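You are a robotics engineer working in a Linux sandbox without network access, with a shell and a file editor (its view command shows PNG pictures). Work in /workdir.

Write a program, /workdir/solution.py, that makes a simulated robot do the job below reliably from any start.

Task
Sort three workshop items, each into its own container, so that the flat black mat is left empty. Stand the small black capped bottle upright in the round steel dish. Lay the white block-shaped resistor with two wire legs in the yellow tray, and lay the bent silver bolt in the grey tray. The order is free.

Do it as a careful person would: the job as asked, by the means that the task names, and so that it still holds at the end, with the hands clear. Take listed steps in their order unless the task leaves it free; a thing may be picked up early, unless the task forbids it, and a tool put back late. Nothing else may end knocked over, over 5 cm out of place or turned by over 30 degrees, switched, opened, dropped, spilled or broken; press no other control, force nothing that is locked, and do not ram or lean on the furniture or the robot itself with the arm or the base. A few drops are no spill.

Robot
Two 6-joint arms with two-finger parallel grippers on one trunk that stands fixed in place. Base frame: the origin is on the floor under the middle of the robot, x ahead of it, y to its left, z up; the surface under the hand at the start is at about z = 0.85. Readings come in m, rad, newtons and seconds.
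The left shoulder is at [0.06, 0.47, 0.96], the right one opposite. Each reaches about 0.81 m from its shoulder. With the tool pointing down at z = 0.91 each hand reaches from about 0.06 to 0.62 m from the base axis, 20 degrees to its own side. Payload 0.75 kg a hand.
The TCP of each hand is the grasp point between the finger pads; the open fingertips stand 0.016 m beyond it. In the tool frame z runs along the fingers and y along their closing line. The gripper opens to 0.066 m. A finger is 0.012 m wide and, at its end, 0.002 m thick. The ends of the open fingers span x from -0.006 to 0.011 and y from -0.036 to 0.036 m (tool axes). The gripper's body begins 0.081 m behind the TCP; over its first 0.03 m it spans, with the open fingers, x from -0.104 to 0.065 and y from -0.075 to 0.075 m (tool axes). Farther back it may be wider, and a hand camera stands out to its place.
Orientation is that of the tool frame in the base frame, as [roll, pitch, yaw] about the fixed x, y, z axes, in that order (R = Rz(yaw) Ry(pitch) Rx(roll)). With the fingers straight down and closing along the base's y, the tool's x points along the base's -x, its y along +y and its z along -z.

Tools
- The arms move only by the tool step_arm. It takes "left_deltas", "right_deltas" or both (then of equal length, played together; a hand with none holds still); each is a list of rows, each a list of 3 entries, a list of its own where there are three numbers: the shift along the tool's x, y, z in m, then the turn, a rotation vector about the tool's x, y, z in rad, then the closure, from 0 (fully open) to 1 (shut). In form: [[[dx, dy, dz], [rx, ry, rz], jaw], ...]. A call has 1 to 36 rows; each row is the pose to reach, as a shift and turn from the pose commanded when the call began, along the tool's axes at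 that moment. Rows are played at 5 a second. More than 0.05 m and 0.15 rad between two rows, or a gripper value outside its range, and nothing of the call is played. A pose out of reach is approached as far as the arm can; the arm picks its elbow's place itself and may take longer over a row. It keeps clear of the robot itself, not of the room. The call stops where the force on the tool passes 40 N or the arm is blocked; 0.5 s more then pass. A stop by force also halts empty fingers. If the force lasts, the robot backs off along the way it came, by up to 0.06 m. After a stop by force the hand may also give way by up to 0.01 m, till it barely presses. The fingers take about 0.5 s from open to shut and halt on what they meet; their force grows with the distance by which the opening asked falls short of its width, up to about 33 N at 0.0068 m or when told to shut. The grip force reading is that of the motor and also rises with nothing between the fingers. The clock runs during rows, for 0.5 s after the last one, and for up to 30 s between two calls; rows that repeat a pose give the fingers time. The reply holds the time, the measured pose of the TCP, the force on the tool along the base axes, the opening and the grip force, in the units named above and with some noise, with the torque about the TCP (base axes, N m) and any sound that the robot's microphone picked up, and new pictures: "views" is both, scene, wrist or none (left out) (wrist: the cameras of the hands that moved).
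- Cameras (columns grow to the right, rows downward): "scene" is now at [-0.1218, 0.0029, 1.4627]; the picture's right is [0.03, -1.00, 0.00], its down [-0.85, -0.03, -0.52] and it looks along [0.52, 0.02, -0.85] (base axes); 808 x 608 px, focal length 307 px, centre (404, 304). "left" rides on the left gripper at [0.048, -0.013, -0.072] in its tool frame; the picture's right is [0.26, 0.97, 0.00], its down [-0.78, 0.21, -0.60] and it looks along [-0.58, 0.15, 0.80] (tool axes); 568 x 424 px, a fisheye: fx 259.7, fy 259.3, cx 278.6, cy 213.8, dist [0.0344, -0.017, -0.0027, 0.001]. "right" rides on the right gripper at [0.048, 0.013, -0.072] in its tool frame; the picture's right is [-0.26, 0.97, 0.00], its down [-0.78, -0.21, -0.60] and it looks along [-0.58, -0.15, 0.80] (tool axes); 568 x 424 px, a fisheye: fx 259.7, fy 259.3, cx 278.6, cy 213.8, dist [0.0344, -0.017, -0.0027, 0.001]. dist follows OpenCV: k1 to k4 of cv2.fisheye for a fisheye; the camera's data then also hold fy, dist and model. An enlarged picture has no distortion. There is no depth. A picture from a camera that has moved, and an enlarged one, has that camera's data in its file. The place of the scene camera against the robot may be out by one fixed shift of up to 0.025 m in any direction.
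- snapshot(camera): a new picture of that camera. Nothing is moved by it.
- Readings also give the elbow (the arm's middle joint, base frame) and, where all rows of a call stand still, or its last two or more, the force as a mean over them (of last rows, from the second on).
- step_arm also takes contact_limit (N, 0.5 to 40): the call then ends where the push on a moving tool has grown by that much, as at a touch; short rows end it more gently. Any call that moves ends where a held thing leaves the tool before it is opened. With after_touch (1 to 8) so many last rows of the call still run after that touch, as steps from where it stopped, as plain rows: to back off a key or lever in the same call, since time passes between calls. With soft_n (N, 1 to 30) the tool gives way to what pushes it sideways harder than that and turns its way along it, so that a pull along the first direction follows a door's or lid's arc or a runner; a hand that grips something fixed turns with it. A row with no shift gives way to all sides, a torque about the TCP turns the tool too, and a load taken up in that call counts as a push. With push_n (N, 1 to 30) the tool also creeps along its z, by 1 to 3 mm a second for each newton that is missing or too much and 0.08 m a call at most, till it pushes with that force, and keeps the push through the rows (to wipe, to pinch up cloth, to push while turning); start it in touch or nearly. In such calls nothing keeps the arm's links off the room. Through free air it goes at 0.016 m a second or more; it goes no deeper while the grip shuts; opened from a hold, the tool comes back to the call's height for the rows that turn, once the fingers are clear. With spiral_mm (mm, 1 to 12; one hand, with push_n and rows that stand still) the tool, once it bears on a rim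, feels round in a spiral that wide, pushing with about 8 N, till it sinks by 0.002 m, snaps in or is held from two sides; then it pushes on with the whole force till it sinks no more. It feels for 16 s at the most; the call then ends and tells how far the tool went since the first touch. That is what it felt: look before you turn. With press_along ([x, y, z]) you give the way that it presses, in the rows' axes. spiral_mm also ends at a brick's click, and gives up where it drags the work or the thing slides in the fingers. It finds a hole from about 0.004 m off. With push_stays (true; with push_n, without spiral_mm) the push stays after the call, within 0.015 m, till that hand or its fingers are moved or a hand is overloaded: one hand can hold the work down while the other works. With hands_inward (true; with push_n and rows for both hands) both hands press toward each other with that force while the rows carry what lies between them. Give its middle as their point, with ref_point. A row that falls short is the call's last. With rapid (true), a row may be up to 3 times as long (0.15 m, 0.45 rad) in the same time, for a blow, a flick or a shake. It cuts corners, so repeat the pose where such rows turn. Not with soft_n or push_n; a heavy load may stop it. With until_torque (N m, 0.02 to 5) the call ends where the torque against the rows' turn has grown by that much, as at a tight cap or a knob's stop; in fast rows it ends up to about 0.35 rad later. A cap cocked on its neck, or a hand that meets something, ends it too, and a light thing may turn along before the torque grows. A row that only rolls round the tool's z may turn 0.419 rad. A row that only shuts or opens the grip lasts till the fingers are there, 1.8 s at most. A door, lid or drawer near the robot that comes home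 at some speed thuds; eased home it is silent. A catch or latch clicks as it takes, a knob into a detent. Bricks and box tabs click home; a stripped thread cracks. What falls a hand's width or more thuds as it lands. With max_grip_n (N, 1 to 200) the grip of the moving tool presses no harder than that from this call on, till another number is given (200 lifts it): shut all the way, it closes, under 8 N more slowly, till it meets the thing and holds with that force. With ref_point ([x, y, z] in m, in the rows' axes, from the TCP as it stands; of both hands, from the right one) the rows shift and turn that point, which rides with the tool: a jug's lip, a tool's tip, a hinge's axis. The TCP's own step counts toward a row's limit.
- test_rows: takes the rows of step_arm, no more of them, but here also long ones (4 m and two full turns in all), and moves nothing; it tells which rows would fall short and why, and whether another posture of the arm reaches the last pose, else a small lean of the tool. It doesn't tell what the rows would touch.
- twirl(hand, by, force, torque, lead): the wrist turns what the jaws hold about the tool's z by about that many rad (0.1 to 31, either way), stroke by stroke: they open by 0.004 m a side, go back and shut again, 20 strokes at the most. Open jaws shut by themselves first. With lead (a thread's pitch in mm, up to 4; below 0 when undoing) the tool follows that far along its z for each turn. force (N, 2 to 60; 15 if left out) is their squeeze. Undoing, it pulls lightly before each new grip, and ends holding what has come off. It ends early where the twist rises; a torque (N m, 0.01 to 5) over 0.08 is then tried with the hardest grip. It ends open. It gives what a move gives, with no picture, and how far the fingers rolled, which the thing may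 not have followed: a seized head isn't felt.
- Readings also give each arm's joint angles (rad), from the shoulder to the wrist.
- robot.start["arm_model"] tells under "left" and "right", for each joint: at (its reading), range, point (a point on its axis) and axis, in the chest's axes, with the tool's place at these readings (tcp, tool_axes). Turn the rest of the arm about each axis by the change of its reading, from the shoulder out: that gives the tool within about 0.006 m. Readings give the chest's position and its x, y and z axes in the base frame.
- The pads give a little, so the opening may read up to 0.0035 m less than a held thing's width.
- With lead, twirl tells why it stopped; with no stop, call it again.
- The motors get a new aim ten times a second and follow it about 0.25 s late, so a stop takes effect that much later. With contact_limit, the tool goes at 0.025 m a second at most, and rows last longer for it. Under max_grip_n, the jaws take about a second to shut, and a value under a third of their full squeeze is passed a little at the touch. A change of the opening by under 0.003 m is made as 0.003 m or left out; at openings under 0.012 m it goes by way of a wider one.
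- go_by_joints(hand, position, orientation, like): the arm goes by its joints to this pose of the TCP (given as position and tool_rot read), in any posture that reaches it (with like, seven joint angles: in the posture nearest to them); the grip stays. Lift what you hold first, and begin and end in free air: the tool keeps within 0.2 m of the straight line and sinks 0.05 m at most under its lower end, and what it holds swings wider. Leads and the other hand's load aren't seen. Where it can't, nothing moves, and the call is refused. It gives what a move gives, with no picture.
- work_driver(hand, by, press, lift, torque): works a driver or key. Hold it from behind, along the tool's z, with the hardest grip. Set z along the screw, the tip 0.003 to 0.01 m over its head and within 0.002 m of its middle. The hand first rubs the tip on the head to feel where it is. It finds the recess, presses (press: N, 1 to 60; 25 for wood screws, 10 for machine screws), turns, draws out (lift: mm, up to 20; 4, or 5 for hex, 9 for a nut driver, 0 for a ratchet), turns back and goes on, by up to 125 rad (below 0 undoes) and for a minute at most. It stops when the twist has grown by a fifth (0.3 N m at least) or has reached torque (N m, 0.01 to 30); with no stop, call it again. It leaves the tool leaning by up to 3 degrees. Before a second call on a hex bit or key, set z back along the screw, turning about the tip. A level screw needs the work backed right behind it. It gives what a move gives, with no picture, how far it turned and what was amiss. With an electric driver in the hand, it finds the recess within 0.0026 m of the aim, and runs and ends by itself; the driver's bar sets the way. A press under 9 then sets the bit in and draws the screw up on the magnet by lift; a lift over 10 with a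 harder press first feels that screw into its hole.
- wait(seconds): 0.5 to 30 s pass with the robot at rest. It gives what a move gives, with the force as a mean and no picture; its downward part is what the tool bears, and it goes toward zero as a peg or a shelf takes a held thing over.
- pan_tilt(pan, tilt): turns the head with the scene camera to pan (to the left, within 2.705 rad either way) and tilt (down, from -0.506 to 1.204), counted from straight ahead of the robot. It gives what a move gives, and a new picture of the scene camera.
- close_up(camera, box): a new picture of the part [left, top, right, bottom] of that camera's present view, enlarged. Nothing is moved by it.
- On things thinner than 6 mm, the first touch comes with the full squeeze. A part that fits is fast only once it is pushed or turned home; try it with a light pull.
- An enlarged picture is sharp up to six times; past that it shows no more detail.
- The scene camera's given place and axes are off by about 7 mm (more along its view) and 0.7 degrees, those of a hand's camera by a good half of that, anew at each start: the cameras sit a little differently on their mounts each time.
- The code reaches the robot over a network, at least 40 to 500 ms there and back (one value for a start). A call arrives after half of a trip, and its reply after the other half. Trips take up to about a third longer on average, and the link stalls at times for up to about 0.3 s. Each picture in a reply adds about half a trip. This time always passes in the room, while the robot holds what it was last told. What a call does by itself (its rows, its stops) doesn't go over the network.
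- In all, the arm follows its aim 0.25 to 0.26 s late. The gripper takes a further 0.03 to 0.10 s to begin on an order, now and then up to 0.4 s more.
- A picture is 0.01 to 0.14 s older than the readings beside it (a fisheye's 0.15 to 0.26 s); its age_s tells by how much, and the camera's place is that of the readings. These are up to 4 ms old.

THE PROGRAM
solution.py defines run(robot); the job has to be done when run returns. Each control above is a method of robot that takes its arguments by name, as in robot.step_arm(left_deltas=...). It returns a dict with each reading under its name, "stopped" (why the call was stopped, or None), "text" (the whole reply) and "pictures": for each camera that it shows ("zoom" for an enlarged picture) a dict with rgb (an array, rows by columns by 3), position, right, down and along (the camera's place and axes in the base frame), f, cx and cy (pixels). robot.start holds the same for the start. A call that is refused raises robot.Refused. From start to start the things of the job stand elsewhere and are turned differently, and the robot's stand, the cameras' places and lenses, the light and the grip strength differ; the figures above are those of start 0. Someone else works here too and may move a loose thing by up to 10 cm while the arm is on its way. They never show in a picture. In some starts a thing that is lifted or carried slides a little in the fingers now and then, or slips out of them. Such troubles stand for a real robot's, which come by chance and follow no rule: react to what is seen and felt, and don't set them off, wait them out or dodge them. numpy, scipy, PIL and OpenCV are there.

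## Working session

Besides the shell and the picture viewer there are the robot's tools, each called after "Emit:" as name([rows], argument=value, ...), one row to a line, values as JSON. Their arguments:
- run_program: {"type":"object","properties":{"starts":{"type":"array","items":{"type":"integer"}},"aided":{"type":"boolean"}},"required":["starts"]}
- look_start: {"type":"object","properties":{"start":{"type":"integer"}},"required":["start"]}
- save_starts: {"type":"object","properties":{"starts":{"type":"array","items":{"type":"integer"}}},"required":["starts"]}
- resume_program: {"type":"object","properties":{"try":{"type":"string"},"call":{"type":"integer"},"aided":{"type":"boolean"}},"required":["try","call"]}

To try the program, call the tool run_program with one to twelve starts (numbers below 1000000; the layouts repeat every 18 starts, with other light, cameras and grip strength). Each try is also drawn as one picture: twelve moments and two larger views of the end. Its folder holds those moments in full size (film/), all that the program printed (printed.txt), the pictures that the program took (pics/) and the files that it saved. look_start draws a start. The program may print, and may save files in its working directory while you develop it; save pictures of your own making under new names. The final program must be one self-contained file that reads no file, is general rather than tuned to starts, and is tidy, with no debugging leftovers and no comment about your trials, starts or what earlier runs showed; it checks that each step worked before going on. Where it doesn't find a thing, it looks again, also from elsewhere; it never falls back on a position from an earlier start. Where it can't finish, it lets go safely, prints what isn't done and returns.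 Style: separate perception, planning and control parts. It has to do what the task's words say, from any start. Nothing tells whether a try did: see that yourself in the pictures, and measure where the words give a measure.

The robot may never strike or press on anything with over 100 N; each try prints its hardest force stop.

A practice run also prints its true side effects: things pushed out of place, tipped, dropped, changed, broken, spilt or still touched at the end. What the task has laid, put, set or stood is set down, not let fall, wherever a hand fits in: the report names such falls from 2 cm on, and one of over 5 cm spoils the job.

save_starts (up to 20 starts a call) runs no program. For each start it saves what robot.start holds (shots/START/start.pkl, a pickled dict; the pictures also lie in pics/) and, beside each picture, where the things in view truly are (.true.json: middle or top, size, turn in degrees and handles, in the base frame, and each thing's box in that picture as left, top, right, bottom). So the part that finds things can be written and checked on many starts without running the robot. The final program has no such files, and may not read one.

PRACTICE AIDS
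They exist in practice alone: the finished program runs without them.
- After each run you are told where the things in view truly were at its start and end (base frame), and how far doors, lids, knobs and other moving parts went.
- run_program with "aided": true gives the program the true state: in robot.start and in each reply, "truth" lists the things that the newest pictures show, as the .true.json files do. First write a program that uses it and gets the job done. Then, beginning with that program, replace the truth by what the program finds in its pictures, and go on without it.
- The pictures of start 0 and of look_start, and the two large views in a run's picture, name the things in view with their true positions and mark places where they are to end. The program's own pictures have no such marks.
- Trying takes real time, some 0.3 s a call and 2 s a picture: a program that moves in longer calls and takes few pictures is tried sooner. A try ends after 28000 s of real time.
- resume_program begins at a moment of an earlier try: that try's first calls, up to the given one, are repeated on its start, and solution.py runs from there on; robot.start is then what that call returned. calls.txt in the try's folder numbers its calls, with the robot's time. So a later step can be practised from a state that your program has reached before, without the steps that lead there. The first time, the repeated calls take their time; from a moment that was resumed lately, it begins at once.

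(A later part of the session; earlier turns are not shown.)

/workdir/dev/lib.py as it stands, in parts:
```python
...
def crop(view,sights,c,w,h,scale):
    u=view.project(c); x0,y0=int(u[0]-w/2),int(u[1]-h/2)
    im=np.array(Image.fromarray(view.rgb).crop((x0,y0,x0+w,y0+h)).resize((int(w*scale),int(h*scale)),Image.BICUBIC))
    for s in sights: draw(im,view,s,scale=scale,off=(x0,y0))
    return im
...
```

View /tmp/m.png

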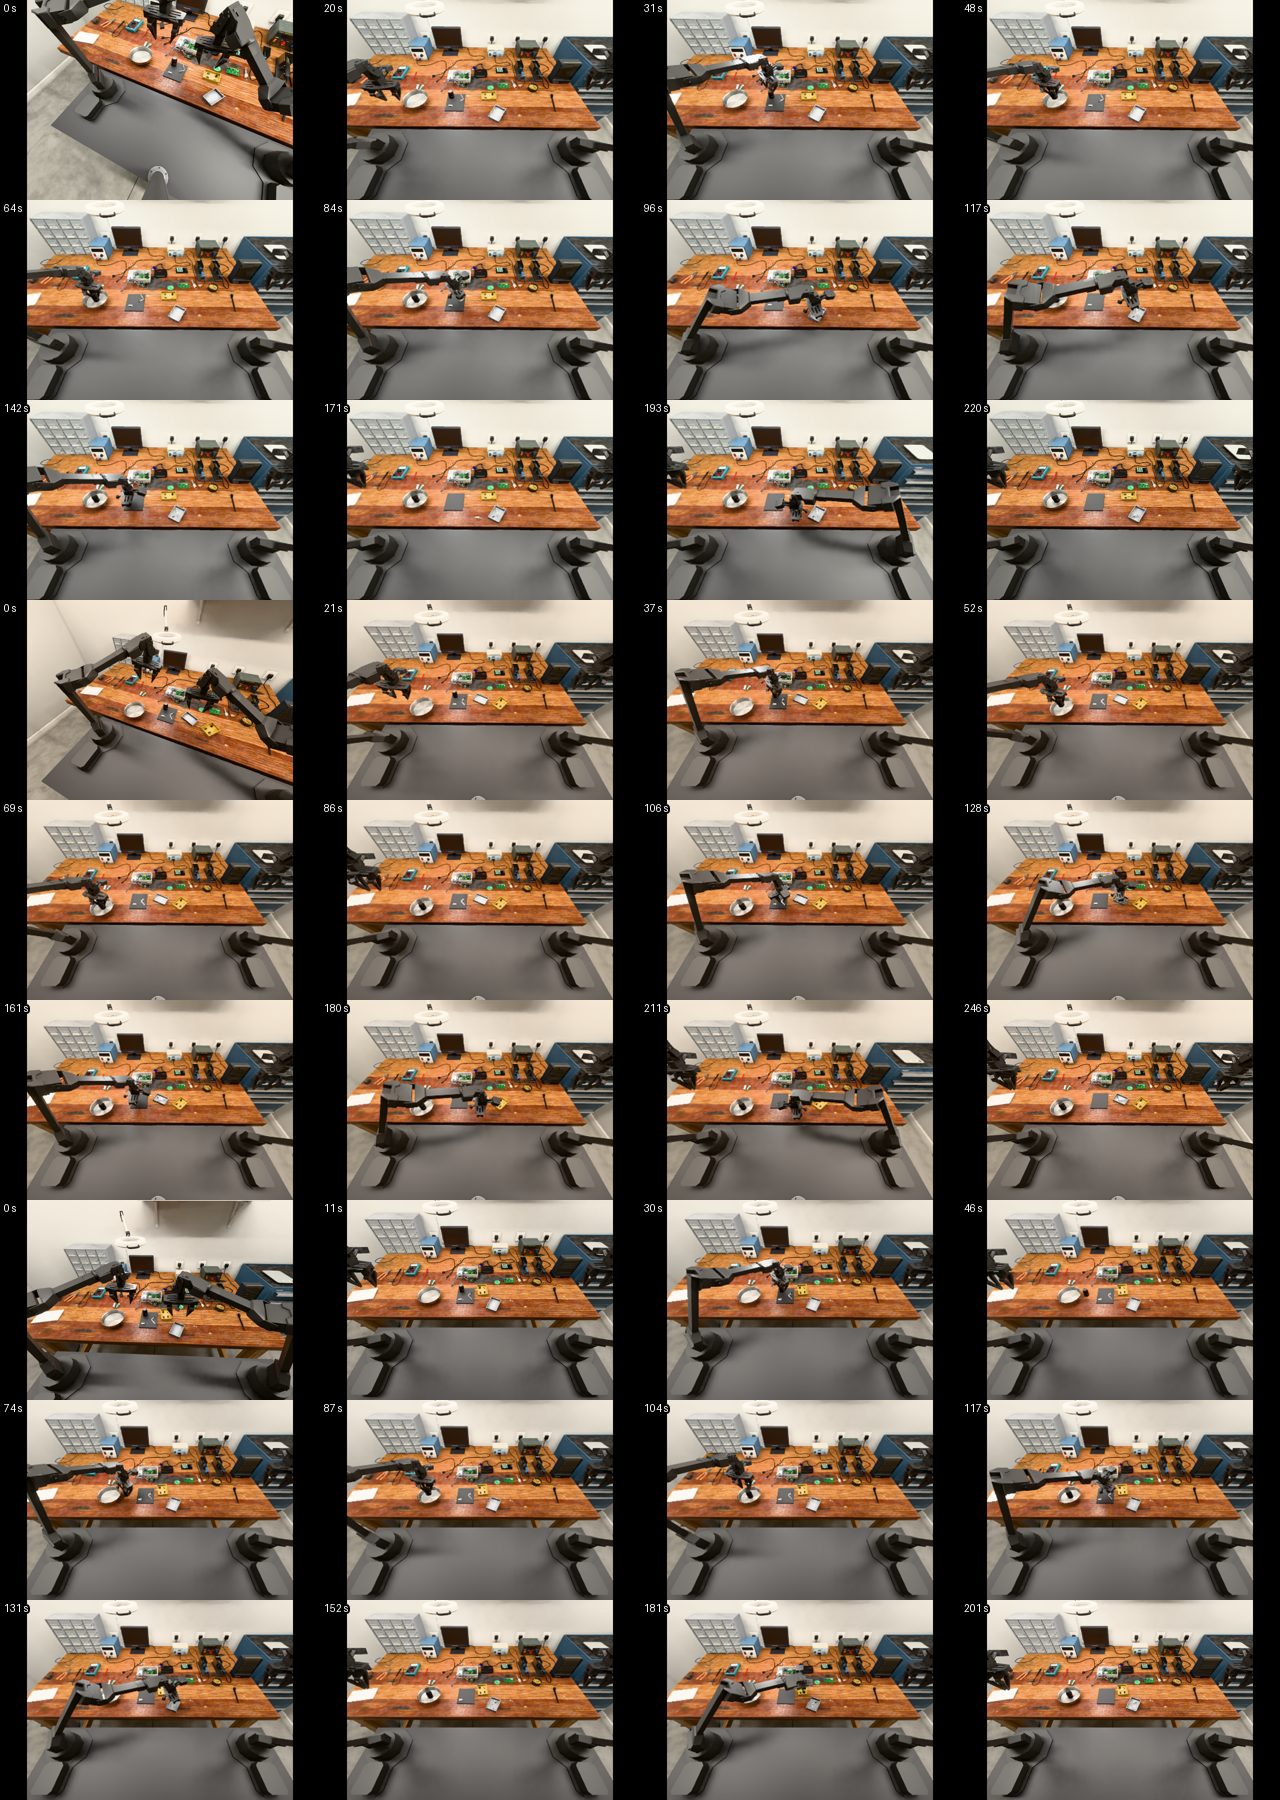

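Emit:
run_program(starts=[154,155,156,157,158,159,160,161,162,163,164,165])

```text
start 154: the program ran to its end; ended at 172 s after 121 calls; force stops 0; side effects: none; picture: runs/023_start154/film.png
truly, at the start (base frame, m): flux bottle middle [0.4, -0.02, 0.887], turned -90.0 degrees; dish top [0.298, 0.195, 0.864], turned 147.0 degrees; power resistor middle [0.325, -0.025, 0.863], turned -90.0 degrees; parts tray top [0.413, -0.21, 0.852], turned 92.0 degrees; bent bolt middle [0.35, -0.085, 0.863], turned -90.0 degrees; scrap tray top [0.35, -0.348, 0.852], turned -96.0 degrees; flux bottle cap middle [0.4, -0.02, 0.911], turned -90.0 degrees; scrap tray middle [0.35, -0.348, 0.86], turned -96.0 degrees; capacitor middle [0.399, -0.241, 0.857], turned 97.0 degrees; capacitor middle [0.427, -0.238, 0.857], turned 84.0 degrees; parts tray middle [0.413, -0.21, 0.86], turned 92.0 degrees; control knob middle [0.397, -0.183, 0.86], turned 92.0 degrees; new carbon filter middle [0.36, -0.05, 0.854], turned -90.0 degrees; steel parts dish middle [0.298, 0.195, 0.871], turned 147.0 degrees; brass standoff middle [0.428, -0.185, 0.854], turned 112.0 degrees; desoldering braid middle [0.511, -0.278, 0.854], turned 25.0 degrees
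truly, at the end (base frame, m): flux bottle middle [0.298, 0.198, 0.892], turned -75.0 degrees; dish top [0.298, 0.195, 0.864], turned 147.0 degrees; power resistor middle [0.417, -0.205, 0.856], turned -88.0 degrees; parts tray top [0.413, -0.21, 0.852], turned 92.0 degrees; bent bolt middle [0.353, -0.351, 0.856], turned -10.0 degrees; scrap tray top [0.35, -0.348, 0.852], turned -96.0 degrees; case lid middle [0.365, 0.68, 0.853], turned -78.0 degrees; board brush middle [0.366, -0.69, 0.858], turned -10.0 degrees; scrap tray middle [0.35, -0.348, 0.86], turned -96.0 degrees; brass wool middle [0.488, -0.585, 0.871], slid to -0.0 (shut 0.0, open 0.012); brass wool pot middle [0.488, -0.585, 0.865], turned -90.0 degrees; flux bottle cap middle [0.298, 0.199, 0.916], turned -75.0 degrees; probe lead middle [0.537, 0.495, 0.863]; spliced wire middle [0.47, -0.721, 0.852], turned -82.0 degrees; solder dispenser middle [0.556, -0.455, 0.858], turned 10.0 degrees; lamp board middle [0.515, -0.38, 0.859], turned -86.0 degrees
truly, parts that move: brass wool slides from 0 (shut) to 12 (open) mm: -0 at the start, -0 to -0 on the way, -0 at the end; ribbon cable turns from 0 (shut) to 40 (open) degrees: -0 at the start, -0 to -0 on the way, -0 at the end; ribbon cable turns from 0 (shut) to 40 (open) degrees: -0 at the start, -0 to -0 on the way, -0 at the end; ribbon cable turns from 0 (shut) to 40 (open) degrees: 0 at the start, 0 to 0 on the way, 0 at the end; wire loom turns from 0 (shut) to 40 (open) degrees: 0 at the start, 0 to 0 on the way, 0 at the end; wire loom turns from 0 (shut) to 40 (open) degrees: 0 at the start, 0 to 0 on the way, 0 at the end; wire loom turns from 0 (shut) to 40 (open) degrees: 0 at the start, 0 to 0 on the way, 0 at the end; mode dial turns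 from 0 (shut) to 270 (open) degrees: 0 at the start, 0 to 0 on the way, 0 at the end
Done: all three items are in their containers.

start 155: the program ran to its end; ended at 201 s after 129 calls; force stops 0; side effects: none; picture: runs/023_start155/film.png
truly, at the start (base frame, m): flux bottle middle [0.4, -0.02, 0.887], turned -90.0 degrees; dish top [0.299, 0.181, 0.864], turned -22.0 degrees; power resistor middle [0.32, -0.02, 0.863], turned -53.0 degrees; parts tray top [0.395, -0.19, 0.852], turned 81.0 degrees; bent bolt middle [0.35, -0.085, 0.863], turned -90.0 degrees; scrap tray top [0.378, -0.328, 0.852], turned 29.0 degrees; flux bottle cap middle [0.4, -0.02, 0.911], turned -90.0 degrees; new carbon filter middle [0.36, -0.05, 0.854], turned -90.0 degrees; steel parts dish middle [0.299, 0.181, 0.871], turned -22.0 degrees; ribbon cable middle [0.51, 0.012, 0.911], turned to -0.0 degrees (shut 0.0, open 40.0); ribbon cable middle [0.469, 0.05, 0.866], turned to -0.0 degrees (shut 0.0, open 40.0); control knob middle [0.385, -0.16, 0.86], turned 81.0 degrees; capacitor middle [0.375, -0.217, 0.857], turned 86.0 degrees; parts tray middle [0.395, -0.19, 0.86], turned 81.0 degrees; capacitor middle [0.403, -0.22, 0.857], turned 73.0 degrees; brass standoff middle [0.414, -0.169, 0.854], turned 101.0 degrees
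truly, at the end (base frame, m): flux bottle middle [0.298, 0.18, 0.892], turned -75.0 degrees; dish top [0.299, 0.181, 0.864], turned -22.0 degrees; power resistor middle [0.399, -0.185, 0.856], turned 81.0 degrees; parts tray top [0.395, -0.19, 0.852], turned 81.0 degrees; bent bolt middle [0.377, -0.331, 0.856], turned -64.0 degrees; scrap tray top [0.378, -0.328, 0.852], turned 29.0 degrees; case lid middle [0.365, 0.68, 0.853], turned -78.0 degrees; board brush middle [0.366, -0.69, 0.858], turned -10.0 degrees; brass wool middle [0.488, -0.585, 0.871], slid to -0.0 (shut 0.0, open 0.012); scrap tray middle [0.378, -0.328, 0.86], turned 29.0 degrees; brass wool pot middle [0.488, -0.585, 0.865], turned -90.0 degrees; probe lead middle [0.537, 0.495, 0.863]; solder dispenser middle [0.556, -0.455, 0.858], turned 10.0 degrees; spliced wire middle [0.47, -0.721, 0.852], turned -82.0 degrees; flux bottle cap middle [0.298, 0.18, 0.916], turned -75.0 degrees; lamp board middle [0.515, -0.38, 0.859], turned -86.0 degrees
truly, parts that move: ribbon cable turns from 0 (shut) to 40 (open) degrees: -0 at the start, -0 to -0 on the way, -0 at the end; ribbon cable turns from 0 (shut) to 40 (open) degrees: -0 at the start, -0 to -0 on the way, -0 at the end; brass wool slides from 0 (shut) to 12 (open) mm: -0 at the start, -0 to -0 on the way, -0 at the end; ribbon cable turns from 0 (shut) to 40 (open) degrees: -0 at the start, -0 to -0 on the way, -0 at the end; output board turns from 0 (shut) to 40 (open) degrees: 0 at the start, 0 to 0 on the way, 0 at the end; ribbon cable turns from 0 (shut) to 40 (open) degrees: 0 at the start, 0 to 0 on the way, 0 at the end; wire loom turns from 0 (shut) to 40 (open) degrees: -0 at the start, -0 to -0 on the way, -0 at the end;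 wire loom turns from 0 (shut) to 40 (open) degrees: 0 at the start, 0 to 0 on the way, 0 at the end
Looking again: the resistor is no longer where it was.
Done: all three items are in their containers.

start 156: the program ran to its end; ended at 166 s after 115 calls; force stops 0; side effects: none; picture: runs/023_start156/film.png
truly, at the start (base frame, m): flux bottle middle [0.4, -0.02, 0.887], turned -90.0 degrees; dish top [0.309, 0.121, 0.864], turned -93.0 degrees; power resistor middle [0.33, -0.021, 0.863], turned -131.0 degrees; parts tray top [0.416, -0.178, 0.852], turned -13.0 degrees; bent bolt middle [0.35, -0.085, 0.863], turned -90.0 degrees; scrap tray top [0.274, -0.293, 0.852], turned -4.0 degrees; flux bottle cap middle [0.4, -0.02, 0.911], turned -90.0 degrees; steel parts dish middle [0.309, 0.121, 0.871], turned -93.0 degrees; new carbon filter middle [0.36, -0.05, 0.854], turned -90.0 degrees; capacitor middle [0.386, -0.184, 0.857], turned -21.0 degrees; scrap tray middle [0.274, -0.293, 0.86], turned -4.0 degrees; parts tray middle [0.416, -0.178, 0.86], turned -13.0 degrees; capacitor middle [0.39, -0.156, 0.857], turned -8.0 degrees; brass standoff middle [0.436, -0.199, 0.854], turned 7.0 degrees; ribbon cable middle [0.469, 0.05, 0.866], turned to -0.0 degrees (shut 0.0, open 40.0); control knob middle [0.447, -0.169, 0.86], turned -13.0 degrees
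truly, at the end (base frame, m): flux bottle middle [0.309, 0.121, 0.892], turned -91.0 degrees; dish top [0.309, 0.121, 0.864], turned -93.0 degrees; power resistor middle [0.419, -0.179, 0.856], turned 168.0 degrees; parts tray top [0.416, -0.178, 0.852], turned -13.0 degrees; bent bolt middle [0.273, -0.297, 0.856], turned -94.0 degrees; scrap tray top [0.274, -0.293, 0.852], turned -4.0 degrees; case lid middle [0.365, 0.68, 0.853], turned -78.0 degrees; board brush middle [0.366, -0.69, 0.858], turned -10.0 degrees; brass wool middle [0.488, -0.585, 0.871], slid to -0.0 (shut 0.0, open 0.012); scrap tray middle [0.274, -0.293, 0.86], turned -4.0 degrees; brass wool pot middle [0.488, -0.585, 0.865], turned -90.0 degrees; probe lead middle [0.537, 0.495, 0.863]; solder dispenser middle [0.556, -0.455, 0.858], turned 10.0 degrees; lamp board middle [0.515, -0.38, 0.859], turned -86.0 degrees; spliced wire middle [0.47, -0.721, 0.852], turned -82.0 degrees; desoldering braid middle [0.511, -0.278, 0.854], turned 25.0 degrees
truly, parts that move: ribbon cable turns from 0 (shut) to 40 (open) degrees: -0 at the start, -0 to -0 on the way, -0 at the end; brass wool slides from 0 (shut) to 12 (open) mm: -0 at the start, -0 to -0 on the way, -0 at the end; output board turns from 0 (shut) to 40 (open) degrees: 0 at the start, 0 to 0 on the way, 0 at the end; ribbon cable turns from 0 (shut) to 40 (open) degrees: -0 at the start, -0 to -0 on the way, -0 at the end; ribbon cable turns from 0 (shut) to 40 (open) degrees: -0 at the start, -0 to -0 on the way, -0 at the end; mode dial turns from 0 (shut) to 270 (open) degrees: 0 at the start, 0 to 0 on the way, 0 at the end; wire loom turns from 0 (shut) to 40 (open) degrees: -0 at the start, -0 to -0 on the way, 0 at the end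; wire loom turns from 0 (shut) to 40 (open) degrees: -0 at the start, -0 to -0 on the way, -0 at the end
Done: all three items are in their containers.

start 157: the program ran to its end; ended at 219 s after 125 calls; force stops 0; side effects: none; picture: runs/023_start157/film.png
truly, at the start (base frame, m): flux bottle middle [0.45, 0.03, 0.887], turned -90.0 degrees; dish top [0.377, 0.162, 0.864], turned 6.0 degrees; power resistor middle [0.37, 0.029, 0.863], turned -137.0 degrees; parts tray top [0.358, -0.149, 0.852], turned 14.0 degrees; bent bolt middle [0.4, -0.035, 0.863], turned -90.0 degrees; scrap tray top [0.313, -0.264, 0.852], turned -152.0 degrees; case lid middle [0.415, 0.73, 0.853], turned -78.0 degrees; capacitor middle [0.334, -0.168, 0.857], turned 6.0 degrees; capacitor middle [0.325, -0.141, 0.857], turned 19.0 degrees; scrap tray middle [0.313, -0.264, 0.86], turned -152.0 degrees; parts tray middle [0.358, -0.149, 0.86], turned 14.0 degrees; control knob middle [0.381, -0.128, 0.86], turned 14.0 degrees; brass standoff middle [0.385, -0.159, 0.854], turned 34.0 degrees; probe lead middle [0.587, 0.545, 0.863]; stubby screwdriver middle [0.62, 0.79, 0.866], turned 10.0 degrees; flux bottle cap middle [0.45, 0.03, 0.911], turned -90.0 degrees
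truly, at the end (base frame, m): flux bottle middle [0.378, 0.165, 0.892], turned -90.0 degrees; dish top [0.377, 0.162, 0.864], turned 6.0 degrees; power resistor middle [0.361, -0.148, 0.856], turned -171.0 degrees; parts tray top [0.358, -0.149, 0.852], turned 14.0 degrees; bent bolt middle [0.313, -0.261, 0.856], turned 115.0 degrees; scrap tray top [0.313, -0.264, 0.852], turned -152.0 degrees; board brush middle [0.416, -0.64, 0.858], turned -10.0 degrees; brass wool middle [0.538, -0.535, 0.871], slid to -0.0 (shut 0.0, open 0.012); scrap tray middle [0.313, -0.264, 0.86], turned -152.0 degrees; case lid middle [0.415, 0.73, 0.853], turned -78.0 degrees; brass wool pot middle [0.538, -0.535, 0.865], turned -90.0 degrees; spliced wire middle [0.52, -0.672, 0.852], turned -82.0 degrees; probe lead middle [0.587, 0.545, 0.863]; flux bottle cap middle [0.378, 0.165, 0.916], turned -90.0 degrees; solder dispenser middle [0.606, -0.405, 0.858], turned 10.0 degrees; probe lead middle [0.587, 0.395, 0.863]
truly, parts that move: brass wool slides from 0 (shut) to 12 (open) mm: -0 at the start, -0 to -0 on the way, -0 at the end; ribbon cable turns from 0 (shut) to 40 (open) degrees: -0 at the start, -0 to -0 on the way, -0 at the end; output board turns from 0 (shut) to 40 (open) degrees: 0 at the start, 0 to 0 on the way, 0 at the end; wire loom turns from 0 (shut) to 40 (open) degrees: 0 at the start, 0 to 0 on the way, 0 at the end; wire loom turns from 0 (shut) to 40 (open) degrees: -0 at the start, -0 to -0 on the way, -0 at the end; wire loom turns from 0 (shut) to 40 (open) degrees: 0 at the start, 0 to 0 on the way, 0 at the end; ribbon cable turns from 0 (shut) to 40 (open) degrees: -0 at the start, -0 to -0 on the way, -0 at the end; ribbon cable turns from 0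 (shut) to 40 (open) degrees: -0 at the start, -0 to -0 on the way, -0 at the end
Looking again: the resistor is no longer where it was.
Done: all three items are in their containers.

start 158: the program ran to its end; ended at 153 s after 106 calls; force stops 0; side effects: none; picture: runs/023_start158/film.png
truly, at the start (base frame, m): flux bottle middle [0.5, 0.03, 0.887], turned -90.0 degrees; dish top [0.407, 0.28, 0.864], turned 32.0 degrees; power resistor middle [0.413, -0.015, 0.863], turned 68.0 degrees; parts tray top [0.463, -0.122, 0.852], turned 170.0 degrees; bent bolt middle [0.485, -0.025, 0.863], turned -86.0 degrees; scrap tray top [0.379, -0.233, 0.852], turned -26.0 degrees; case lid middle [0.465, 0.73, 0.853], turned -78.0 degrees; scrap tray middle [0.379, -0.233, 0.86], turned -26.0 degrees; control knob middle [0.433, -0.132, 0.86], turned 170.0 degrees; brass standoff middle [0.442, -0.102, 0.854], turned -170.0 degrees; parts tray middle [0.463, -0.122, 0.86], turned 170.0 degrees; capacitor middle [0.49, -0.142, 0.857], turned 175.0 degrees; capacitor middle [0.493, -0.114, 0.857], turned 162.0 degrees; flux bottle cap middle [0.5, 0.03, 0.911], turned -90.0 degrees; new carbon filter middle [0.46, 0.0, 0.854], turned -90.0 degrees; desoldering braid middle [0.611, -0.228, 0.854], turned 25.0 degrees
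truly, at the end (base frame, m): flux bottle middle [0.403, 0.28, 0.892], turned -75.0 degrees; dish top [0.407, 0.28, 0.864], turned 32.0 degrees; power resistor middle [0.461, -0.124, 0.856], turned -9.0 degrees; parts tray top [0.463, -0.122, 0.852], turned 170.0 degrees; bent bolt middle [0.378, -0.235, 0.856], turned -119.0 degrees; scrap tray top [0.379, -0.233, 0.852], turned -26.0 degrees; flux bottle cap middle [0.403, 0.28, 0.916], turned -75.0 degrees; board brush middle [0.466, -0.64, 0.858], turned -10.0 degrees; case lid middle [0.465, 0.73, 0.853], turned -78.0 degrees; steel parts dish middle [0.407, 0.28, 0.871], turned 32.0 degrees; scrap tray middle [0.379, -0.233, 0.86], turned -26.0 degrees; brass wool middle [0.588, -0.535, 0.871], slid to -0.0 (shut 0.0, open 0.012); brass wool pot middle [0.588, -0.535, 0.865], turned -90.0 degrees; spliced wire middle [0.57, -0.672, 0.852], turned -82.0 degrees; probe lead middle [0.637, 0.545, 0.863]
truly, parts that move: brass wool slides from 0 (shut) to 12 (open) mm: -0 at the start, -0 to -0 on the way, -0 at the end; ribbon cable turns from 0 (shut) to 40 (open) degrees: -0 at the start, -0 to -0 on the way, -0 at the end; output board turns from 0 (shut) to 40 (open) degrees: 0 at the start, 0 to 0 on the way, 0 at the end; ribbon cable turns from 0 (shut) to 40 (open) degrees: -0 at the start, -0 to -0 on the way, -0 at the end; ribbon cable turns from 0 (shut) to 40 (open) degrees: -0 at the start, -0 to -0 on the way, -0 at the end; wire loom turns from 0 (shut) to 40 (open) degrees: -0 at the start, -0 to -0 on the way, -0 at the end; wire loom turns from 0 (shut) to 40 (open) degrees: 0 at the start, 0 to 0 on the way, 0 at the end; mode dial turns from 0 (shut) to 270 (open) degrees: 0 at the start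, 0 to 0 on the way, 0 at the end
Done: all three items are in their containers.

start 159: the program ran to its end; ended at 178 s after 123 calls; force stops 0; side effects: none; picture: runs/023_start159/film.png
truly, at the start (base frame, m): flux bottle middle [0.5, -0.02, 0.887], turned -90.0 degrees; dish top [0.378, 0.112, 0.864], turned -5.0 degrees; power resistor middle [0.414, -0.03, 0.863], turned -152.0 degrees; parts tray top [0.503, -0.181, 0.852], turned -80.0 degrees; bent bolt middle [0.45, -0.085, 0.863], turned -90.0 degrees; scrap tray top [0.384, -0.299, 0.852], turned -126.0 degrees; steel parts dish middle [0.378, 0.112, 0.871], turned -5.0 degrees; scrap tray middle [0.384, -0.299, 0.86], turned -126.0 degrees; flux bottle cap middle [0.5, -0.02, 0.911], turned -90.0 degrees; capacitor middle [0.486, -0.156, 0.857], turned -88.0 degrees; new carbon filter middle [0.46, -0.05, 0.854], turned -90.0 degrees; parts tray middle [0.503, -0.181, 0.86], turned -80.0 degrees; capacitor middle [0.513, -0.149, 0.857], turned -75.0 degrees; control knob middle [0.523, -0.206, 0.86], turned -80.0 degrees; ribbon cable middle [0.569, 0.05, 0.866], turned to -0.0 degrees (shut 0.0, open 40.0); ribbon cable middle [0.61, 0.012, 0.911], turned to -0.0 degrees (shut 0.0, open 40.0)
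truly, at the end (base frame, m): flux bottle middle [0.379, 0.114, 0.892], turned -104.0 degrees; dish top [0.378, 0.112, 0.864], turned -5.0 degrees; power resistor middle [0.507, -0.178, 0.856], turned -85.0 degrees; parts tray top [0.504, -0.18, 0.852], turned -80.0 degrees; bent bolt middle [0.387, -0.304, 0.856], turned -40.0 degrees; scrap tray top [0.384, -0.299, 0.852], turned -126.0 degrees; scrap tray middle [0.384, -0.299, 0.86], turned -126.0 degrees; case lid middle [0.465, 0.68, 0.853], turned -78.0 degrees; board brush middle [0.466, -0.69, 0.858], turned -10.0 degrees; brass wool middle [0.588, -0.585, 0.871], slid to -0.0 (shut 0.0, open 0.012); brass wool pot middle [0.588, -0.585, 0.865], turned -90.0 degrees; probe lead middle [0.637, 0.495, 0.863]; spliced wire middle [0.57, -0.721, 0.852], turned -82.0 degrees; lamp board middle [0.615, -0.38, 0.859], turned -86.0 degrees; flux bottle cap middle [0.379, 0.114, 0.916], turned -104.0 degrees; solder dispenser middle [0.656, -0.455, 0.858], turned 10.0 degrees
truly, parts that move: ribbon cable turns from 0 (shut) to 40 (open) degrees: -0 at the start, -0 to -0 on the way, -0 at the end; ribbon cable turns from 0 (shut) to 40 (open) degrees: -0 at the start, -0 to -0 on the way, -0 at the end; brass wool slides from 0 (shut) to 12 (open) mm: -0 at the start, -0 to -0 on the way, -0 at the end; ribbon cable turns from 0 (shut) to 40 (open) degrees: -0 at the start, -0 to -0 on the way, -0 at the end; wire loom turns from 0 (shut) to 40 (open) degrees: -0 at the start, -0 to -0 on the way, -0 at the end; output board turns from 0 (shut) to 40 (open) degrees: 0 at the start, 0 to 0 on the way, 0 at the end; wire loom turns from 0 (shut) to 40 (open) degrees: -0 at the start, -0 to -0 on the way, -0 at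 the end; wire loom turns from 0 (shut) to 40 (open) degrees: 0 at the start, 0 to 0 on the way, 0 at the end
Done: all three items are in their containers.

start 160: the program ran to its end; ended at 175 s after 117 calls; force stops 0; side effects: none; picture: runs/023_start160/film.png
truly, at the start (base frame, m): flux bottle middle [0.45, -0.02, 0.887], turned -90.0 degrees; dish top [0.411, 0.232, 0.864], turned -88.0 degrees; power resistor middle [0.383, -0.029, 0.863], turned 0.0 degrees; parts tray top [0.46, -0.23, 0.852], turned -90.0 degrees; bent bolt middle [0.4, -0.085, 0.863], turned -90.0 degrees; scrap tray top [0.348, -0.342, 0.852], turned -178.0 degrees; flux bottle cap middle [0.45, -0.02, 0.911], turned -90.0 degrees; new carbon filter middle [0.41, -0.05, 0.854], turned -90.0 degrees; steel parts dish middle [0.411, 0.232, 0.871], turned -88.0 degrees; ribbon cable middle [0.519, 0.05, 0.866], turned to -0.0 degrees (shut 0.0, open 40.0); scrap tray middle [0.348, -0.342, 0.86], turned -178.0 degrees; capacitor middle [0.447, -0.202, 0.857], turned -98.0 degrees; ribbon cable middle [0.56, 0.012, 0.911], turned to -0.0 degrees (shut 0.0, open 40.0); parts tray middle [0.46, -0.23, 0.86], turned -90.0 degrees; capacitor middle [0.475, -0.2, 0.857], turned -85.0 degrees; control knob middle [0.475, -0.258, 0.86], turned -90.0 degrees
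truly, at the end (base frame, m): flux bottle middle [0.411, 0.233, 0.892], turned -75.0 degrees; dish top [0.411, 0.232, 0.864], turned -88.0 degrees; power resistor middle [0.464, -0.232, 0.856], turned 90.0 degrees; parts tray top [0.46, -0.23, 0.852], turned -90.0 degrees; bent bolt middle [0.347, -0.347, 0.856], turned -89.0 degrees; scrap tray top [0.348, -0.342, 0.852], turned -178.0 degrees; scrap tray middle [0.348, -0.342, 0.86], turned -178.0 degrees; case lid middle [0.415, 0.68, 0.853], turned -78.0 degrees; board brush middle [0.416, -0.69, 0.858], turned -10.0 degrees; brass wool middle [0.538, -0.585, 0.871], slid to -0.0 (shut 0.0, open 0.012); brass wool pot middle [0.538, -0.585, 0.865], turned -90.0 degrees; flux bottle cap middle [0.411, 0.233, 0.916], turned -75.0 degrees; probe lead middle [0.587, 0.495, 0.863]; brass standoff middle [0.444, -0.254, 0.854], turned -70.0 degrees; solder dispenser middle [0.606, -0.455, 0.858], turned 10.0 degrees; lamp board middle [0.565, -0.38, 0.859], turned -86.0 degrees
truly, parts that move: ribbon cable turns from 0 (shut) to 40 (open) degrees: -0 at the start, -0 to -0 on the way, -0 at the end; ribbon cable turns from 0 (shut) to 40 (open) degrees: -0 at the start, -0 to -0 on the way, -0 at the end; brass wool slides from 0 (shut) to 12 (open) mm: -0 at the start, -0 to -0 on the way, -0 at the end; ribbon cable turns from 0 (shut) to 40 (open) degrees: -0 at the start, -0 to -0 on the way, -0 at the end; output board turns from 0 (shut) to 40 (open) degrees: 0 at the start, 0 to 0 on the way, 0 at the end; wire loom turns from 0 (shut) to 40 (open) degrees: 0 at the start, 0 to 0 on the way, 0 at the end; wire loom turns from 0 (shut) to 40 (open) degrees: -0 at the start, -0 to -0 on the way, -0 at the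 end; wire loom turns from 0 (shut) to 40 (open) degrees: 0 at the start, 0 to 0 on the way, 0 at the end
Done: all three items are in their containers.

start 161: the program ran to its end; ended at 254 s after 132 calls; force stops 0; side effects: none; picture: runs/023_start161/film.png
truly, at the start (base frame, m): flux bottle middle [0.4, -0.02, 0.887], turned -90.0 degrees; dish top [0.299, 0.215, 0.864], turned -34.0 degrees; power resistor middle [0.325, -0.025, 0.863], turned -90.0 degrees; parts tray top [0.396, -0.311, 0.852], turned -168.0 degrees; bent bolt middle [0.35, -0.085, 0.863], turned -90.0 degrees; scrap tray top [0.235, -0.331, 0.852], turned 167.0 degrees; flux bottle cap middle [0.4, -0.02, 0.911], turned -90.0 degrees; new carbon filter middle [0.36, -0.05, 0.854], turned -90.0 degrees; ribbon cable middle [0.469, 0.05, 0.866], turned to -0.0 degrees (shut 0.0, open 40.0); ribbon cable middle [0.51, 0.012, 0.911], turned to -0.0 degrees (shut 0.0, open 40.0); steel parts dish middle [0.299, 0.215, 0.871], turned -34.0 degrees; brass standoff middle [0.369, -0.301, 0.854], turned -148.0 degrees; scrap tray middle [0.235, -0.331, 0.86], turned 167.0 degrees; capacitor middle [0.421, -0.293, 0.857], turned -176.0 degrees; parts tray middle [0.396, -0.311, 0.86], turned -168.0 degrees; control knob middle [0.372, -0.332, 0.86], turned -168.0 degrees
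truly, at the end (base frame, m): flux bottle middle [0.297, 0.219, 0.892], turned -58.0 degrees; dish top [0.299, 0.215, 0.864], turned -34.0 degrees; power resistor middle [0.395, -0.311, 0.856], turned -174.0 degrees; parts tray top [0.396, -0.311, 0.852], turned -168.0 degrees; bent bolt middle [0.236, -0.325, 0.856], turned 76.0 degrees; scrap tray top [0.235, -0.331, 0.852], turned 168.0 degrees; case lid middle [0.365, 0.68, 0.853], turned -78.0 degrees; scrap tray middle [0.235, -0.331, 0.86], turned 168.0 degrees; board brush middle [0.366, -0.69, 0.858], turned -10.0 degrees; control knob middle [0.372, -0.332, 0.86], turned -168.0 degrees; brass wool middle [0.488, -0.585, 0.871], slid to -0.0 (shut 0.0, open 0.012); brass wool pot middle [0.488, -0.585, 0.865], turned -90.0 degrees; brass standoff middle [0.369, -0.301, 0.854], turned -148.0 degrees; parts tray middle [0.396, -0.311, 0.86], turned -168.0 degrees; capacitor middle [0.429, -0.32, 0.857], turned -163.0 degrees; flux bottle cap middle [0.297, 0.219, 0.916], turned -58.0 degrees
truly, parts that move: ribbon cable turns from 0 (shut) to 40 (open) degrees: -0 at the start, -0 to -0 on the way, -0 at the end; ribbon cable turns from 0 (shut) to 40 (open) degrees: -0 at the start, -0 to -0 on the way, -0 at the end; brass wool slides from 0 (shut) to 12 (open) mm: -0 at the start, -0 to -0 on the way, -0 at the end; wire loom turns from 0 (shut) to 40 (open) degrees: -0 at the start, -0 to -0 on the way, -0 at the end; mode dial turns from 0 (shut) to 270 (open) degrees: 0 at the start, 0 to 0 on the way, 0 at the end; wire loom turns from 0 (shut) to 40 (open) degrees: 0 at the start, 0 to 0 on the way, 0 at the end; output board turns from 0 (shut) to 40 (open) degrees: 0 at the start, 0 to 0 on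 the way, 0 at the end; wire loom turns from 0 (shut) to 40 (open) degrees: -0 at the start, -0 to -0 on the way, -0 at the end
Looking again: the bottle is not in the fingers.
Done: all three items are in their containers.

start 162: the program ran to its end; ended at 238 s after 149 calls; force stops 0; side effects: none; picture: runs/023_start162/film.png
truly, at the start (base frame, m): flux bottle middle [0.4, 0.18, 0.887], turned -90.0 degrees; dish top [0.361, 0.398, 0.864], turned -83.0 degrees; power resistor middle [0.325, 0.175, 0.863], turned -90.0 degrees; parts tray top [0.414, -0.067, 0.852], turned -87.0 degrees; bent bolt middle [0.388, 0.115, 0.863], turned 81.0 degrees; scrap tray top [0.273, -0.112, 0.852], turned -31.0 degrees; scrap tray middle [0.273, -0.112, 0.86], turned -31.0 degrees; capacitor middle [0.4, -0.04, 0.857], turned -95.0 degrees; brass standoff middle [0.399, -0.092, 0.854], turned -67.0 degrees; parts tray middle [0.414, -0.067, 0.86], turned -87.0 degrees; capacitor middle [0.428, -0.036, 0.857], turned -82.0 degrees; control knob middle [0.43, -0.094, 0.86], turned -87.0 degrees; flux bottle cap middle [0.4, 0.18, 0.911], turned -90.0 degrees; new carbon filter middle [0.36, 0.15, 0.854], turned -90.0 degrees; desoldering braid middle [0.511, -0.078, 0.854], turned 25.0 degrees; lamp board middle [0.515, -0.18, 0.859], turned -86.0 degrees
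truly, at the end (base frame, m): flux bottle middle [0.361, 0.4, 0.892], turned -60.0 degrees; dish top [0.361, 0.398, 0.864], turned -83.0 degrees; power resistor middle [0.417, -0.071, 0.856], turned -87.0 degrees; parts tray top [0.414, -0.067, 0.852], turned -87.0 degrees; bent bolt middle [0.278, -0.109, 0.856], turned 56.0 degrees; scrap tray top [0.273, -0.112, 0.852], turned -31.0 degrees; flux bottle cap middle [0.361, 0.4, 0.916], turned -60.0 degrees; board brush middle [0.366, -0.49, 0.858], turned -10.0 degrees; steel parts dish middle [0.361, 0.398, 0.871], turned -83.0 degrees; spliced wire middle [0.47, -0.521, 0.852], turned -82.0 degrees; battery middle [0.492, 0.442, 0.857], turned 7.0 degrees; battery middle [0.488, 0.412, 0.857], turned -10.0 degrees; used carbon filter middle [0.566, -0.61, 0.954], turned -90.0 degrees; brass wool middle [0.488, -0.385, 0.871], slid to -0.0 (shut 0.0, open 0.012); probe lead middle [0.537, 0.545, 0.863]; brass wool pot middle [0.488, -0.385, 0.865], turned -90.0 degrees
truly, parts that move: brass wool slides from 0 (shut) to 12 (open) mm: -0 at the start, -0 to -0 on the way, -0 at the end; fume fan switch turns from -12 (shut) to 12 (open) degrees: -12 at the start, -12 to -12 on the way, -12 at the end; ribbon cable turns from 0 (shut) to 40 (open) degrees: -0 at the start, -0 to -0 on the way, -0 at the end; ribbon cable turns from 0 (shut) to 40 (open) degrees: -0 at the start, -0 to -0 on the way, -0 at the end; ribbon cable turns from 0 (shut) to 40 (open) degrees: -0 at the start, -0 to -0 on the way, -0 at the end; wire loom turns from 0 (shut) to 40 (open) degrees: -0 at the start, -0 to -0 on the way, -0 at the end; output board turns from 0 (shut) to 40 (open) degrees: 0 at the start, 0 to 0 on the way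, 0 at the end; wire loom turns from 0 (shut) to 40 (open) degrees: -0 at the start, -0 to -0 on the way, -0 at the end
Done: all three items are in their containers.

start 163: the program ran to its end; ended at 214 s after 127 calls; force stops 0; side effects: none; picture: runs/023_start163/film.png
truly, at the start (base frame, m): flux bottle middle [0.4, 0.03, 0.887], turned -90.0 degrees; dish top [0.338, 0.227, 0.864], turned -79.0 degrees; power resistor middle [0.309, -0.025, 0.863], turned 78.0 degrees; parts tray top [0.397, -0.223, 0.852], turned -103.0 degrees; bent bolt middle [0.384, -0.03, 0.863], turned 109.0 degrees; scrap tray top [0.294, -0.272, 0.852], turned 92.0 degrees; flux bottle cap middle [0.4, 0.03, 0.911], turned -90.0 degrees; new carbon filter middle [0.36, 0.0, 0.854], turned -90.0 degrees; scrap tray middle [0.294, -0.272, 0.86], turned 92.0 degrees; ribbon cable middle [0.51, 0.062, 0.911], turned to -0.0 degrees (shut 0.0, open 40.0); steel parts dish middle [0.338, 0.227, 0.871], turned -79.0 degrees; capacitor middle [0.391, -0.193, 0.857], turned -111.0 degrees; brass standoff middle [0.376, -0.243, 0.854], turned -83.0 degrees; ribbon cable middle [0.469, 0.1, 0.866], turned to -0.0 degrees (shut 0.0, open 40.0); parts tray middle [0.397, -0.223, 0.86], turned -103.0 degrees; control knob middle [0.405, -0.254, 0.86], turned -103.0 degrees
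truly, at the end (base frame, m): flux bottle middle [0.338, 0.234, 0.892], turned -75.0 degrees; dish top [0.338, 0.227, 0.864], turned -79.0 degrees; power resistor middle [0.4, -0.221, 0.856], turned 72.0 degrees; parts tray top [0.397, -0.223, 0.852], turned -103.0 degrees; bent bolt middle [0.298, -0.273, 0.856], turned 0.0 degrees; scrap tray top [0.294, -0.272, 0.852], turned 92.0 degrees; board brush middle [0.366, -0.64, 0.858], turned -10.0 degrees; brass wool middle [0.488, -0.535, 0.871], slid to -0.0 (shut 0.0, open 0.012); brass wool pot middle [0.488, -0.535, 0.865], turned -90.0 degrees; flux bottle cap middle [0.338, 0.234, 0.916], turned -75.0 degrees; case lid middle [0.365, 0.73, 0.853], turned -78.0 degrees; scrap tray middle [0.294, -0.272, 0.86], turned 92.0 degrees; probe lead middle [0.537, 0.545, 0.863]; spliced wire middle [0.47, -0.671, 0.852], turned -82.0 degrees; probe lead middle [0.537, 0.395, 0.863]; steel parts dish middle [0.338, 0.227, 0.871], turned -79.0 degrees
truly, parts that move: ribbon cable turns from 0 (shut) to 40 (open) degrees: -0 at the start, -0 to -0 on the way, -0 at the end; ribbon cable turns from 0 (shut) to 40 (open) degrees: -0 at the start, -0 to -0 on the way, -0 at the end; brass wool slides from 0 (shut) to 12 (open) mm: -0 at the start, -0 to -0 on the way, -0 at the end; ribbon cable turns from 0 (shut) to 40 (open) degrees: -0 at the start, -0 to -0 on the way, -0 at the end; output board turns from 0 (shut) to 40 (open) degrees: 0 at the start, 0 to 0 on the way, 0 at the end; wire loom turns from 0 (shut) to 40 (open) degrees: 0 at the start, 0 to 0 on the way, 0 at the end; mode dial turns from 0 (shut) to 270 (open) degrees: 0 at the start, 0 to 0 on the way, 0 at the end; wire loom turns from 0 (shut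) to 40 (open) degrees: -0 at the start, -0 to -0 on the way, -0 at the end
Looking again: the resistor is no longer where it was.
Done: all three items are in their containers.

start 164: the program ran to its end; ended at 169 s after 115 calls; force stops 0; side effects: none; picture: runs/023_start164/film.png
truly, at the start (base frame, m): flux bottle middle [0.45, -0.02, 0.887], turned -90.0 degrees; dish top [0.36, 0.136, 0.864], turned 40.0 degrees; power resistor middle [0.387, -0.034, 0.863], turned 164.0 degrees; parts tray top [0.348, -0.193, 0.852], turned -104.0 degrees; bent bolt middle [0.4, -0.085, 0.863], turned -90.0 degrees; scrap tray top [0.35, -0.324, 0.852], turned -60.0 degrees; steel parts dish middle [0.36, 0.136, 0.871], turned 40.0 degrees; flux bottle cap middle [0.45, -0.02, 0.911], turned -90.0 degrees; new carbon filter middle [0.41, -0.05, 0.854], turned -90.0 degrees; brass standoff middle [0.327, -0.213, 0.854], turned -84.0 degrees; control knob middle [0.356, -0.224, 0.86], turned -104.0 degrees; parts tray middle [0.348, -0.193, 0.86], turned -104.0 degrees; capacitor middle [0.342, -0.163, 0.857], turned -112.0 degrees; capacitor middle [0.37, -0.168, 0.857], turned -99.0 degrees; scrap tray middle [0.35, -0.324, 0.86], turned -60.0 degrees; ribbon cable middle [0.519, 0.05, 0.866], turned to -0.0 degrees (shut 0.0, open 40.0)
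truly, at the end (base frame, m): flux bottle middle [0.363, 0.138, 0.892], turned -89.0 degrees; dish top [0.36, 0.136, 0.864], turned 40.0 degrees; power resistor middle [0.349, -0.196, 0.856], turned -104.0 degrees; parts tray top [0.348, -0.193, 0.852], turned -104.0 degrees; bent bolt middle [0.354, -0.325, 0.856], turned 28.0 degrees; scrap tray top [0.35, -0.324, 0.852], turned -60.0 degrees; scrap tray middle [0.35, -0.324, 0.86], turned -60.0 degrees; case lid middle [0.415, 0.68, 0.853], turned -78.0 degrees; board brush middle [0.416, -0.69, 0.858], turned -10.0 degrees; brass wool middle [0.538, -0.585, 0.871], slid to -0.0 (shut 0.0, open 0.012); control knob middle [0.356, -0.224, 0.86], turned -104.0 degrees; brass wool pot middle [0.538, -0.585, 0.865], turned -90.0 degrees; brass standoff middle [0.327, -0.213, 0.854], turned -84.0 degrees; parts tray middle [0.348, -0.193, 0.86], turned -104.0 degrees; lamp board middle [0.565, -0.38, 0.859], turned -86.0 degrees; solder dispenser middle [0.606, -0.455, 0.858], turned 10.0 degrees
truly, parts that move: ribbon cable turns from 0 (shut) to 40 (open) degrees: -0 at the start, -0 to -0 on the way, -0 at the end; brass wool slides from 0 (shut) to 12 (open) mm: -0 at the start, -0 to -0 on the way, -0 at the end; output board turns from 0 (shut) to 40 (open) degrees: 0 at the start, 0 to 0 on the way, 0 at the end; wire loom turns from 0 (shut) to 40 (open) degrees: -0 at the start, -0 to -0 on the way, -0 at the end; wire loom turns from 0 (shut) to 40 (open) degrees: 0 at the start, 0 to 0 on the way, 0 at the end; wire loom turns from 0 (shut) to 40 (open) degrees: 0 at the start, 0 to 0 on the way, -0 at the end; mode dial turns from 0 (shut) to 270 (open) degrees: 0 at the start, 0 to 0 on the way, 0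 at the end; ribbon cable turns from 0 (shut) to 40 (open) degrees: -0 at the start, -0 to -0 on the way, -0 at the end
Done: all three items are in their containers.

start 165: the program ran to its end; ended at 204 s after 124 calls; force stops 0; side effects: none; picture: runs/023_start165/film.png
truly, at the start (base frame, m): flux bottle middle [0.45, 0.13, 0.887], turned -90.0 degrees; dish top [0.391, 0.34, 0.864], turned 92.0 degrees; power resistor middle [0.367, 0.135, 0.863], turned -81.0 degrees; parts tray top [0.459, -0.018, 0.852], turned 7.0 degrees; bent bolt middle [0.4, 0.065, 0.863], turned -90.0 degrees; scrap tray top [0.329, -0.09, 0.852], turned -25.0 degrees; scrap tray middle [0.329, -0.09, 0.86], turned -25.0 degrees; capacitor middle [0.433, -0.034, 0.857], turned -1.0 degrees; capacitor middle [0.427, -0.006, 0.857], turned 12.0 degrees; parts tray middle [0.459, -0.018, 0.86], turned 7.0 degrees; flux bottle cap middle [0.45, 0.13, 0.911], turned -90.0 degrees; new carbon filter middle [0.41, 0.1, 0.854], turned -90.0 degrees; control knob middle [0.485, 0.0, 0.86], turned 7.0 degrees; steel parts dish middle [0.391, 0.34, 0.871], turned 92.0 degrees; desoldering braid middle [0.561, -0.128, 0.854], turned 25.0 degrees; ribbon cable middle [0.519, 0.2, 0.866], turned to -0.0 degrees (shut 0.0, open 40.0)
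truly, at the end (base frame, m): flux bottle middle [0.392, 0.341, 0.892], turned -60.0 degrees; dish top [0.391, 0.34, 0.864], turned 92.0 degrees; power resistor middle [0.466, -0.017, 0.856], turned 1.0 degrees; parts tray top [0.459, -0.018, 0.852], turned 7.0 degrees; bent bolt middle [0.335, -0.088, 0.856], turned 60.0 degrees; scrap tray top [0.329, -0.09, 0.852], turned -25.0 degrees; flux bottle cap middle [0.392, 0.341, 0.916], turned -60.0 degrees; board brush middle [0.416, -0.54, 0.858], turned -10.0 degrees; steel parts dish middle [0.391, 0.34, 0.871], turned 92.0 degrees; spliced wire middle [0.52, -0.571, 0.852], turned -82.0 degrees; brass wool middle [0.538, -0.435, 0.871], slid to -0.0 (shut 0.0, open 0.012); brass wool pot middle [0.538, -0.435, 0.865], turned -90.0 degrees; battery middle [0.542, 0.392, 0.857], turned 7.0 degrees; battery middle [0.538, 0.362, 0.857], turned -10.0 degrees; probe lead middle [0.587, 0.495, 0.863]; used carbon filter middle [0.616, -0.66, 0.954], turned -90.0 degrees
truly, parts that move: ribbon cable turns from 0 (shut) to 40 (open) degrees: -0 at the start, -0 to -0 on the way, -0 at the end; output board turns from 0 (shut) to 40 (open) degrees: 0 at the start, 0 to 0 on the way, 0 at the end; brass wool slides from 0 (shut) to 12 (open) mm: -0 at the start, -0 to -0 on the way, -0 at the end; ribbon cable turns from 0 (shut) to 40 (open) degrees: -0 at the start, -0 to -0 on the way, -0 at the end; ribbon cable turns from 0 (shut) to 40 (open) degrees: -0 at the start, -0 to -0 on the way, -0 at the end; wire loom turns from 0 (shut) to 40 (open) degrees: 0 at the start, 0 to 0 on the way, 0 at the end; wire loom turns from 0 (shut) to 40 (open) degrees: -0 at the start, -0 to -0 on the way, -0 at the end; wire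 loom turns from 0 (shut) to 40 (open) degrees: 0 at the start, 0 to 0 on the way, 0 at the end
Done: all three items are in their containers.
```

```bash
cd /workdir; python - <<'E'
from PIL import Image, ImageDraw
import glob
def zooms(d):
    import json
    z=[f for f in sorted(glob.glob(d+'/pics/*_zoom.png'))]
    return z
ds=sorted(glob.glob('runs/022_*')+glob.glob('runs/023_*'))
im=Image.new('RGB',(4*420,6*150))
for i,d in enumerate(ds):
    z=zooms(d)[-3:]
    a=[Image.open(f).convert('RGB') for f in z]; w,h=a[0].size
    step=int(w*0.5/0.74); W=Image.new('RGB',(2*step+w,h))
    for k in range(3): W.paste(a[k],(k*step,0))
    W=W.crop((int(W.width*0.1),int(h*0.12),int(W.width*0.88),int(h*0.98))).resize((420,150),Image.LANCZOS)
    ImageDraw.Draw(W).text((3,135),d[-3:],fill=(0,255,255)); im.paste(W,((i%4)*420,(i//4)*150))
im.save('/tmp/m.png')
im=Image.new('RGB',(4*400,4*230))
for r,s in enumerate((155,157,163,161)):
    d=f'runs/023_start{s}'; z=zooms(d); n=[int(f.split('/')[-1][:3]) for f in z]
    mids=[z[k] for k in range(1,len(z)-1) if n[k]-n[k-1]<=2 and n[k+1]-n[k]<=2 and (k<2 or n[k-1]-n[k-2]>2)]
    pick=mids[:4] if s==161 else [mids[0]]+mids[-3:]
    for c,f in enumerate(pick):
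        a=Image.open(f).convert('RGB'); a=a.crop((0,int(a.height*0.15),a.width,int(a.height*0.92))).resize((400,230),Image.LANCZOS)
        ImageDraw.Draw(a).text((3,215),f'{s} '+f.split('/')[-1],fill=(0,255,255)); im.paste(a,(c*400,r*230))
im.save('/tmp/m2.png')
E
md5sum solution.py runs/022_start142/solution.py runs/023_start165/solution.py; grep -nE 'open\(|pickle|truth|TODO|debug|start [0-9]' solution.py; grep -n 'print(' solution.py
```

```text
28dba3c7bbc21fb0b47955e44a98313c  solution.py
28dba3c7bbc21fb0b47955e44a98313c  runs/022_start142/solution.py
28dba3c7bbc21fb0b47955e44a98313c  runs/023_start165/solution.py
1327:            print(f"The {self.hand} arm did not move: {refusal}")
1401:            print(f"The {self.hand} arm stays as it is: {refusal}")
1624:                print(f"Looking again: {trouble}.")
1668:        print(f"Not done: the {item.name} is not in the {item.home.name}.")
1670:        print("Done: all three items are in their containers.")
```

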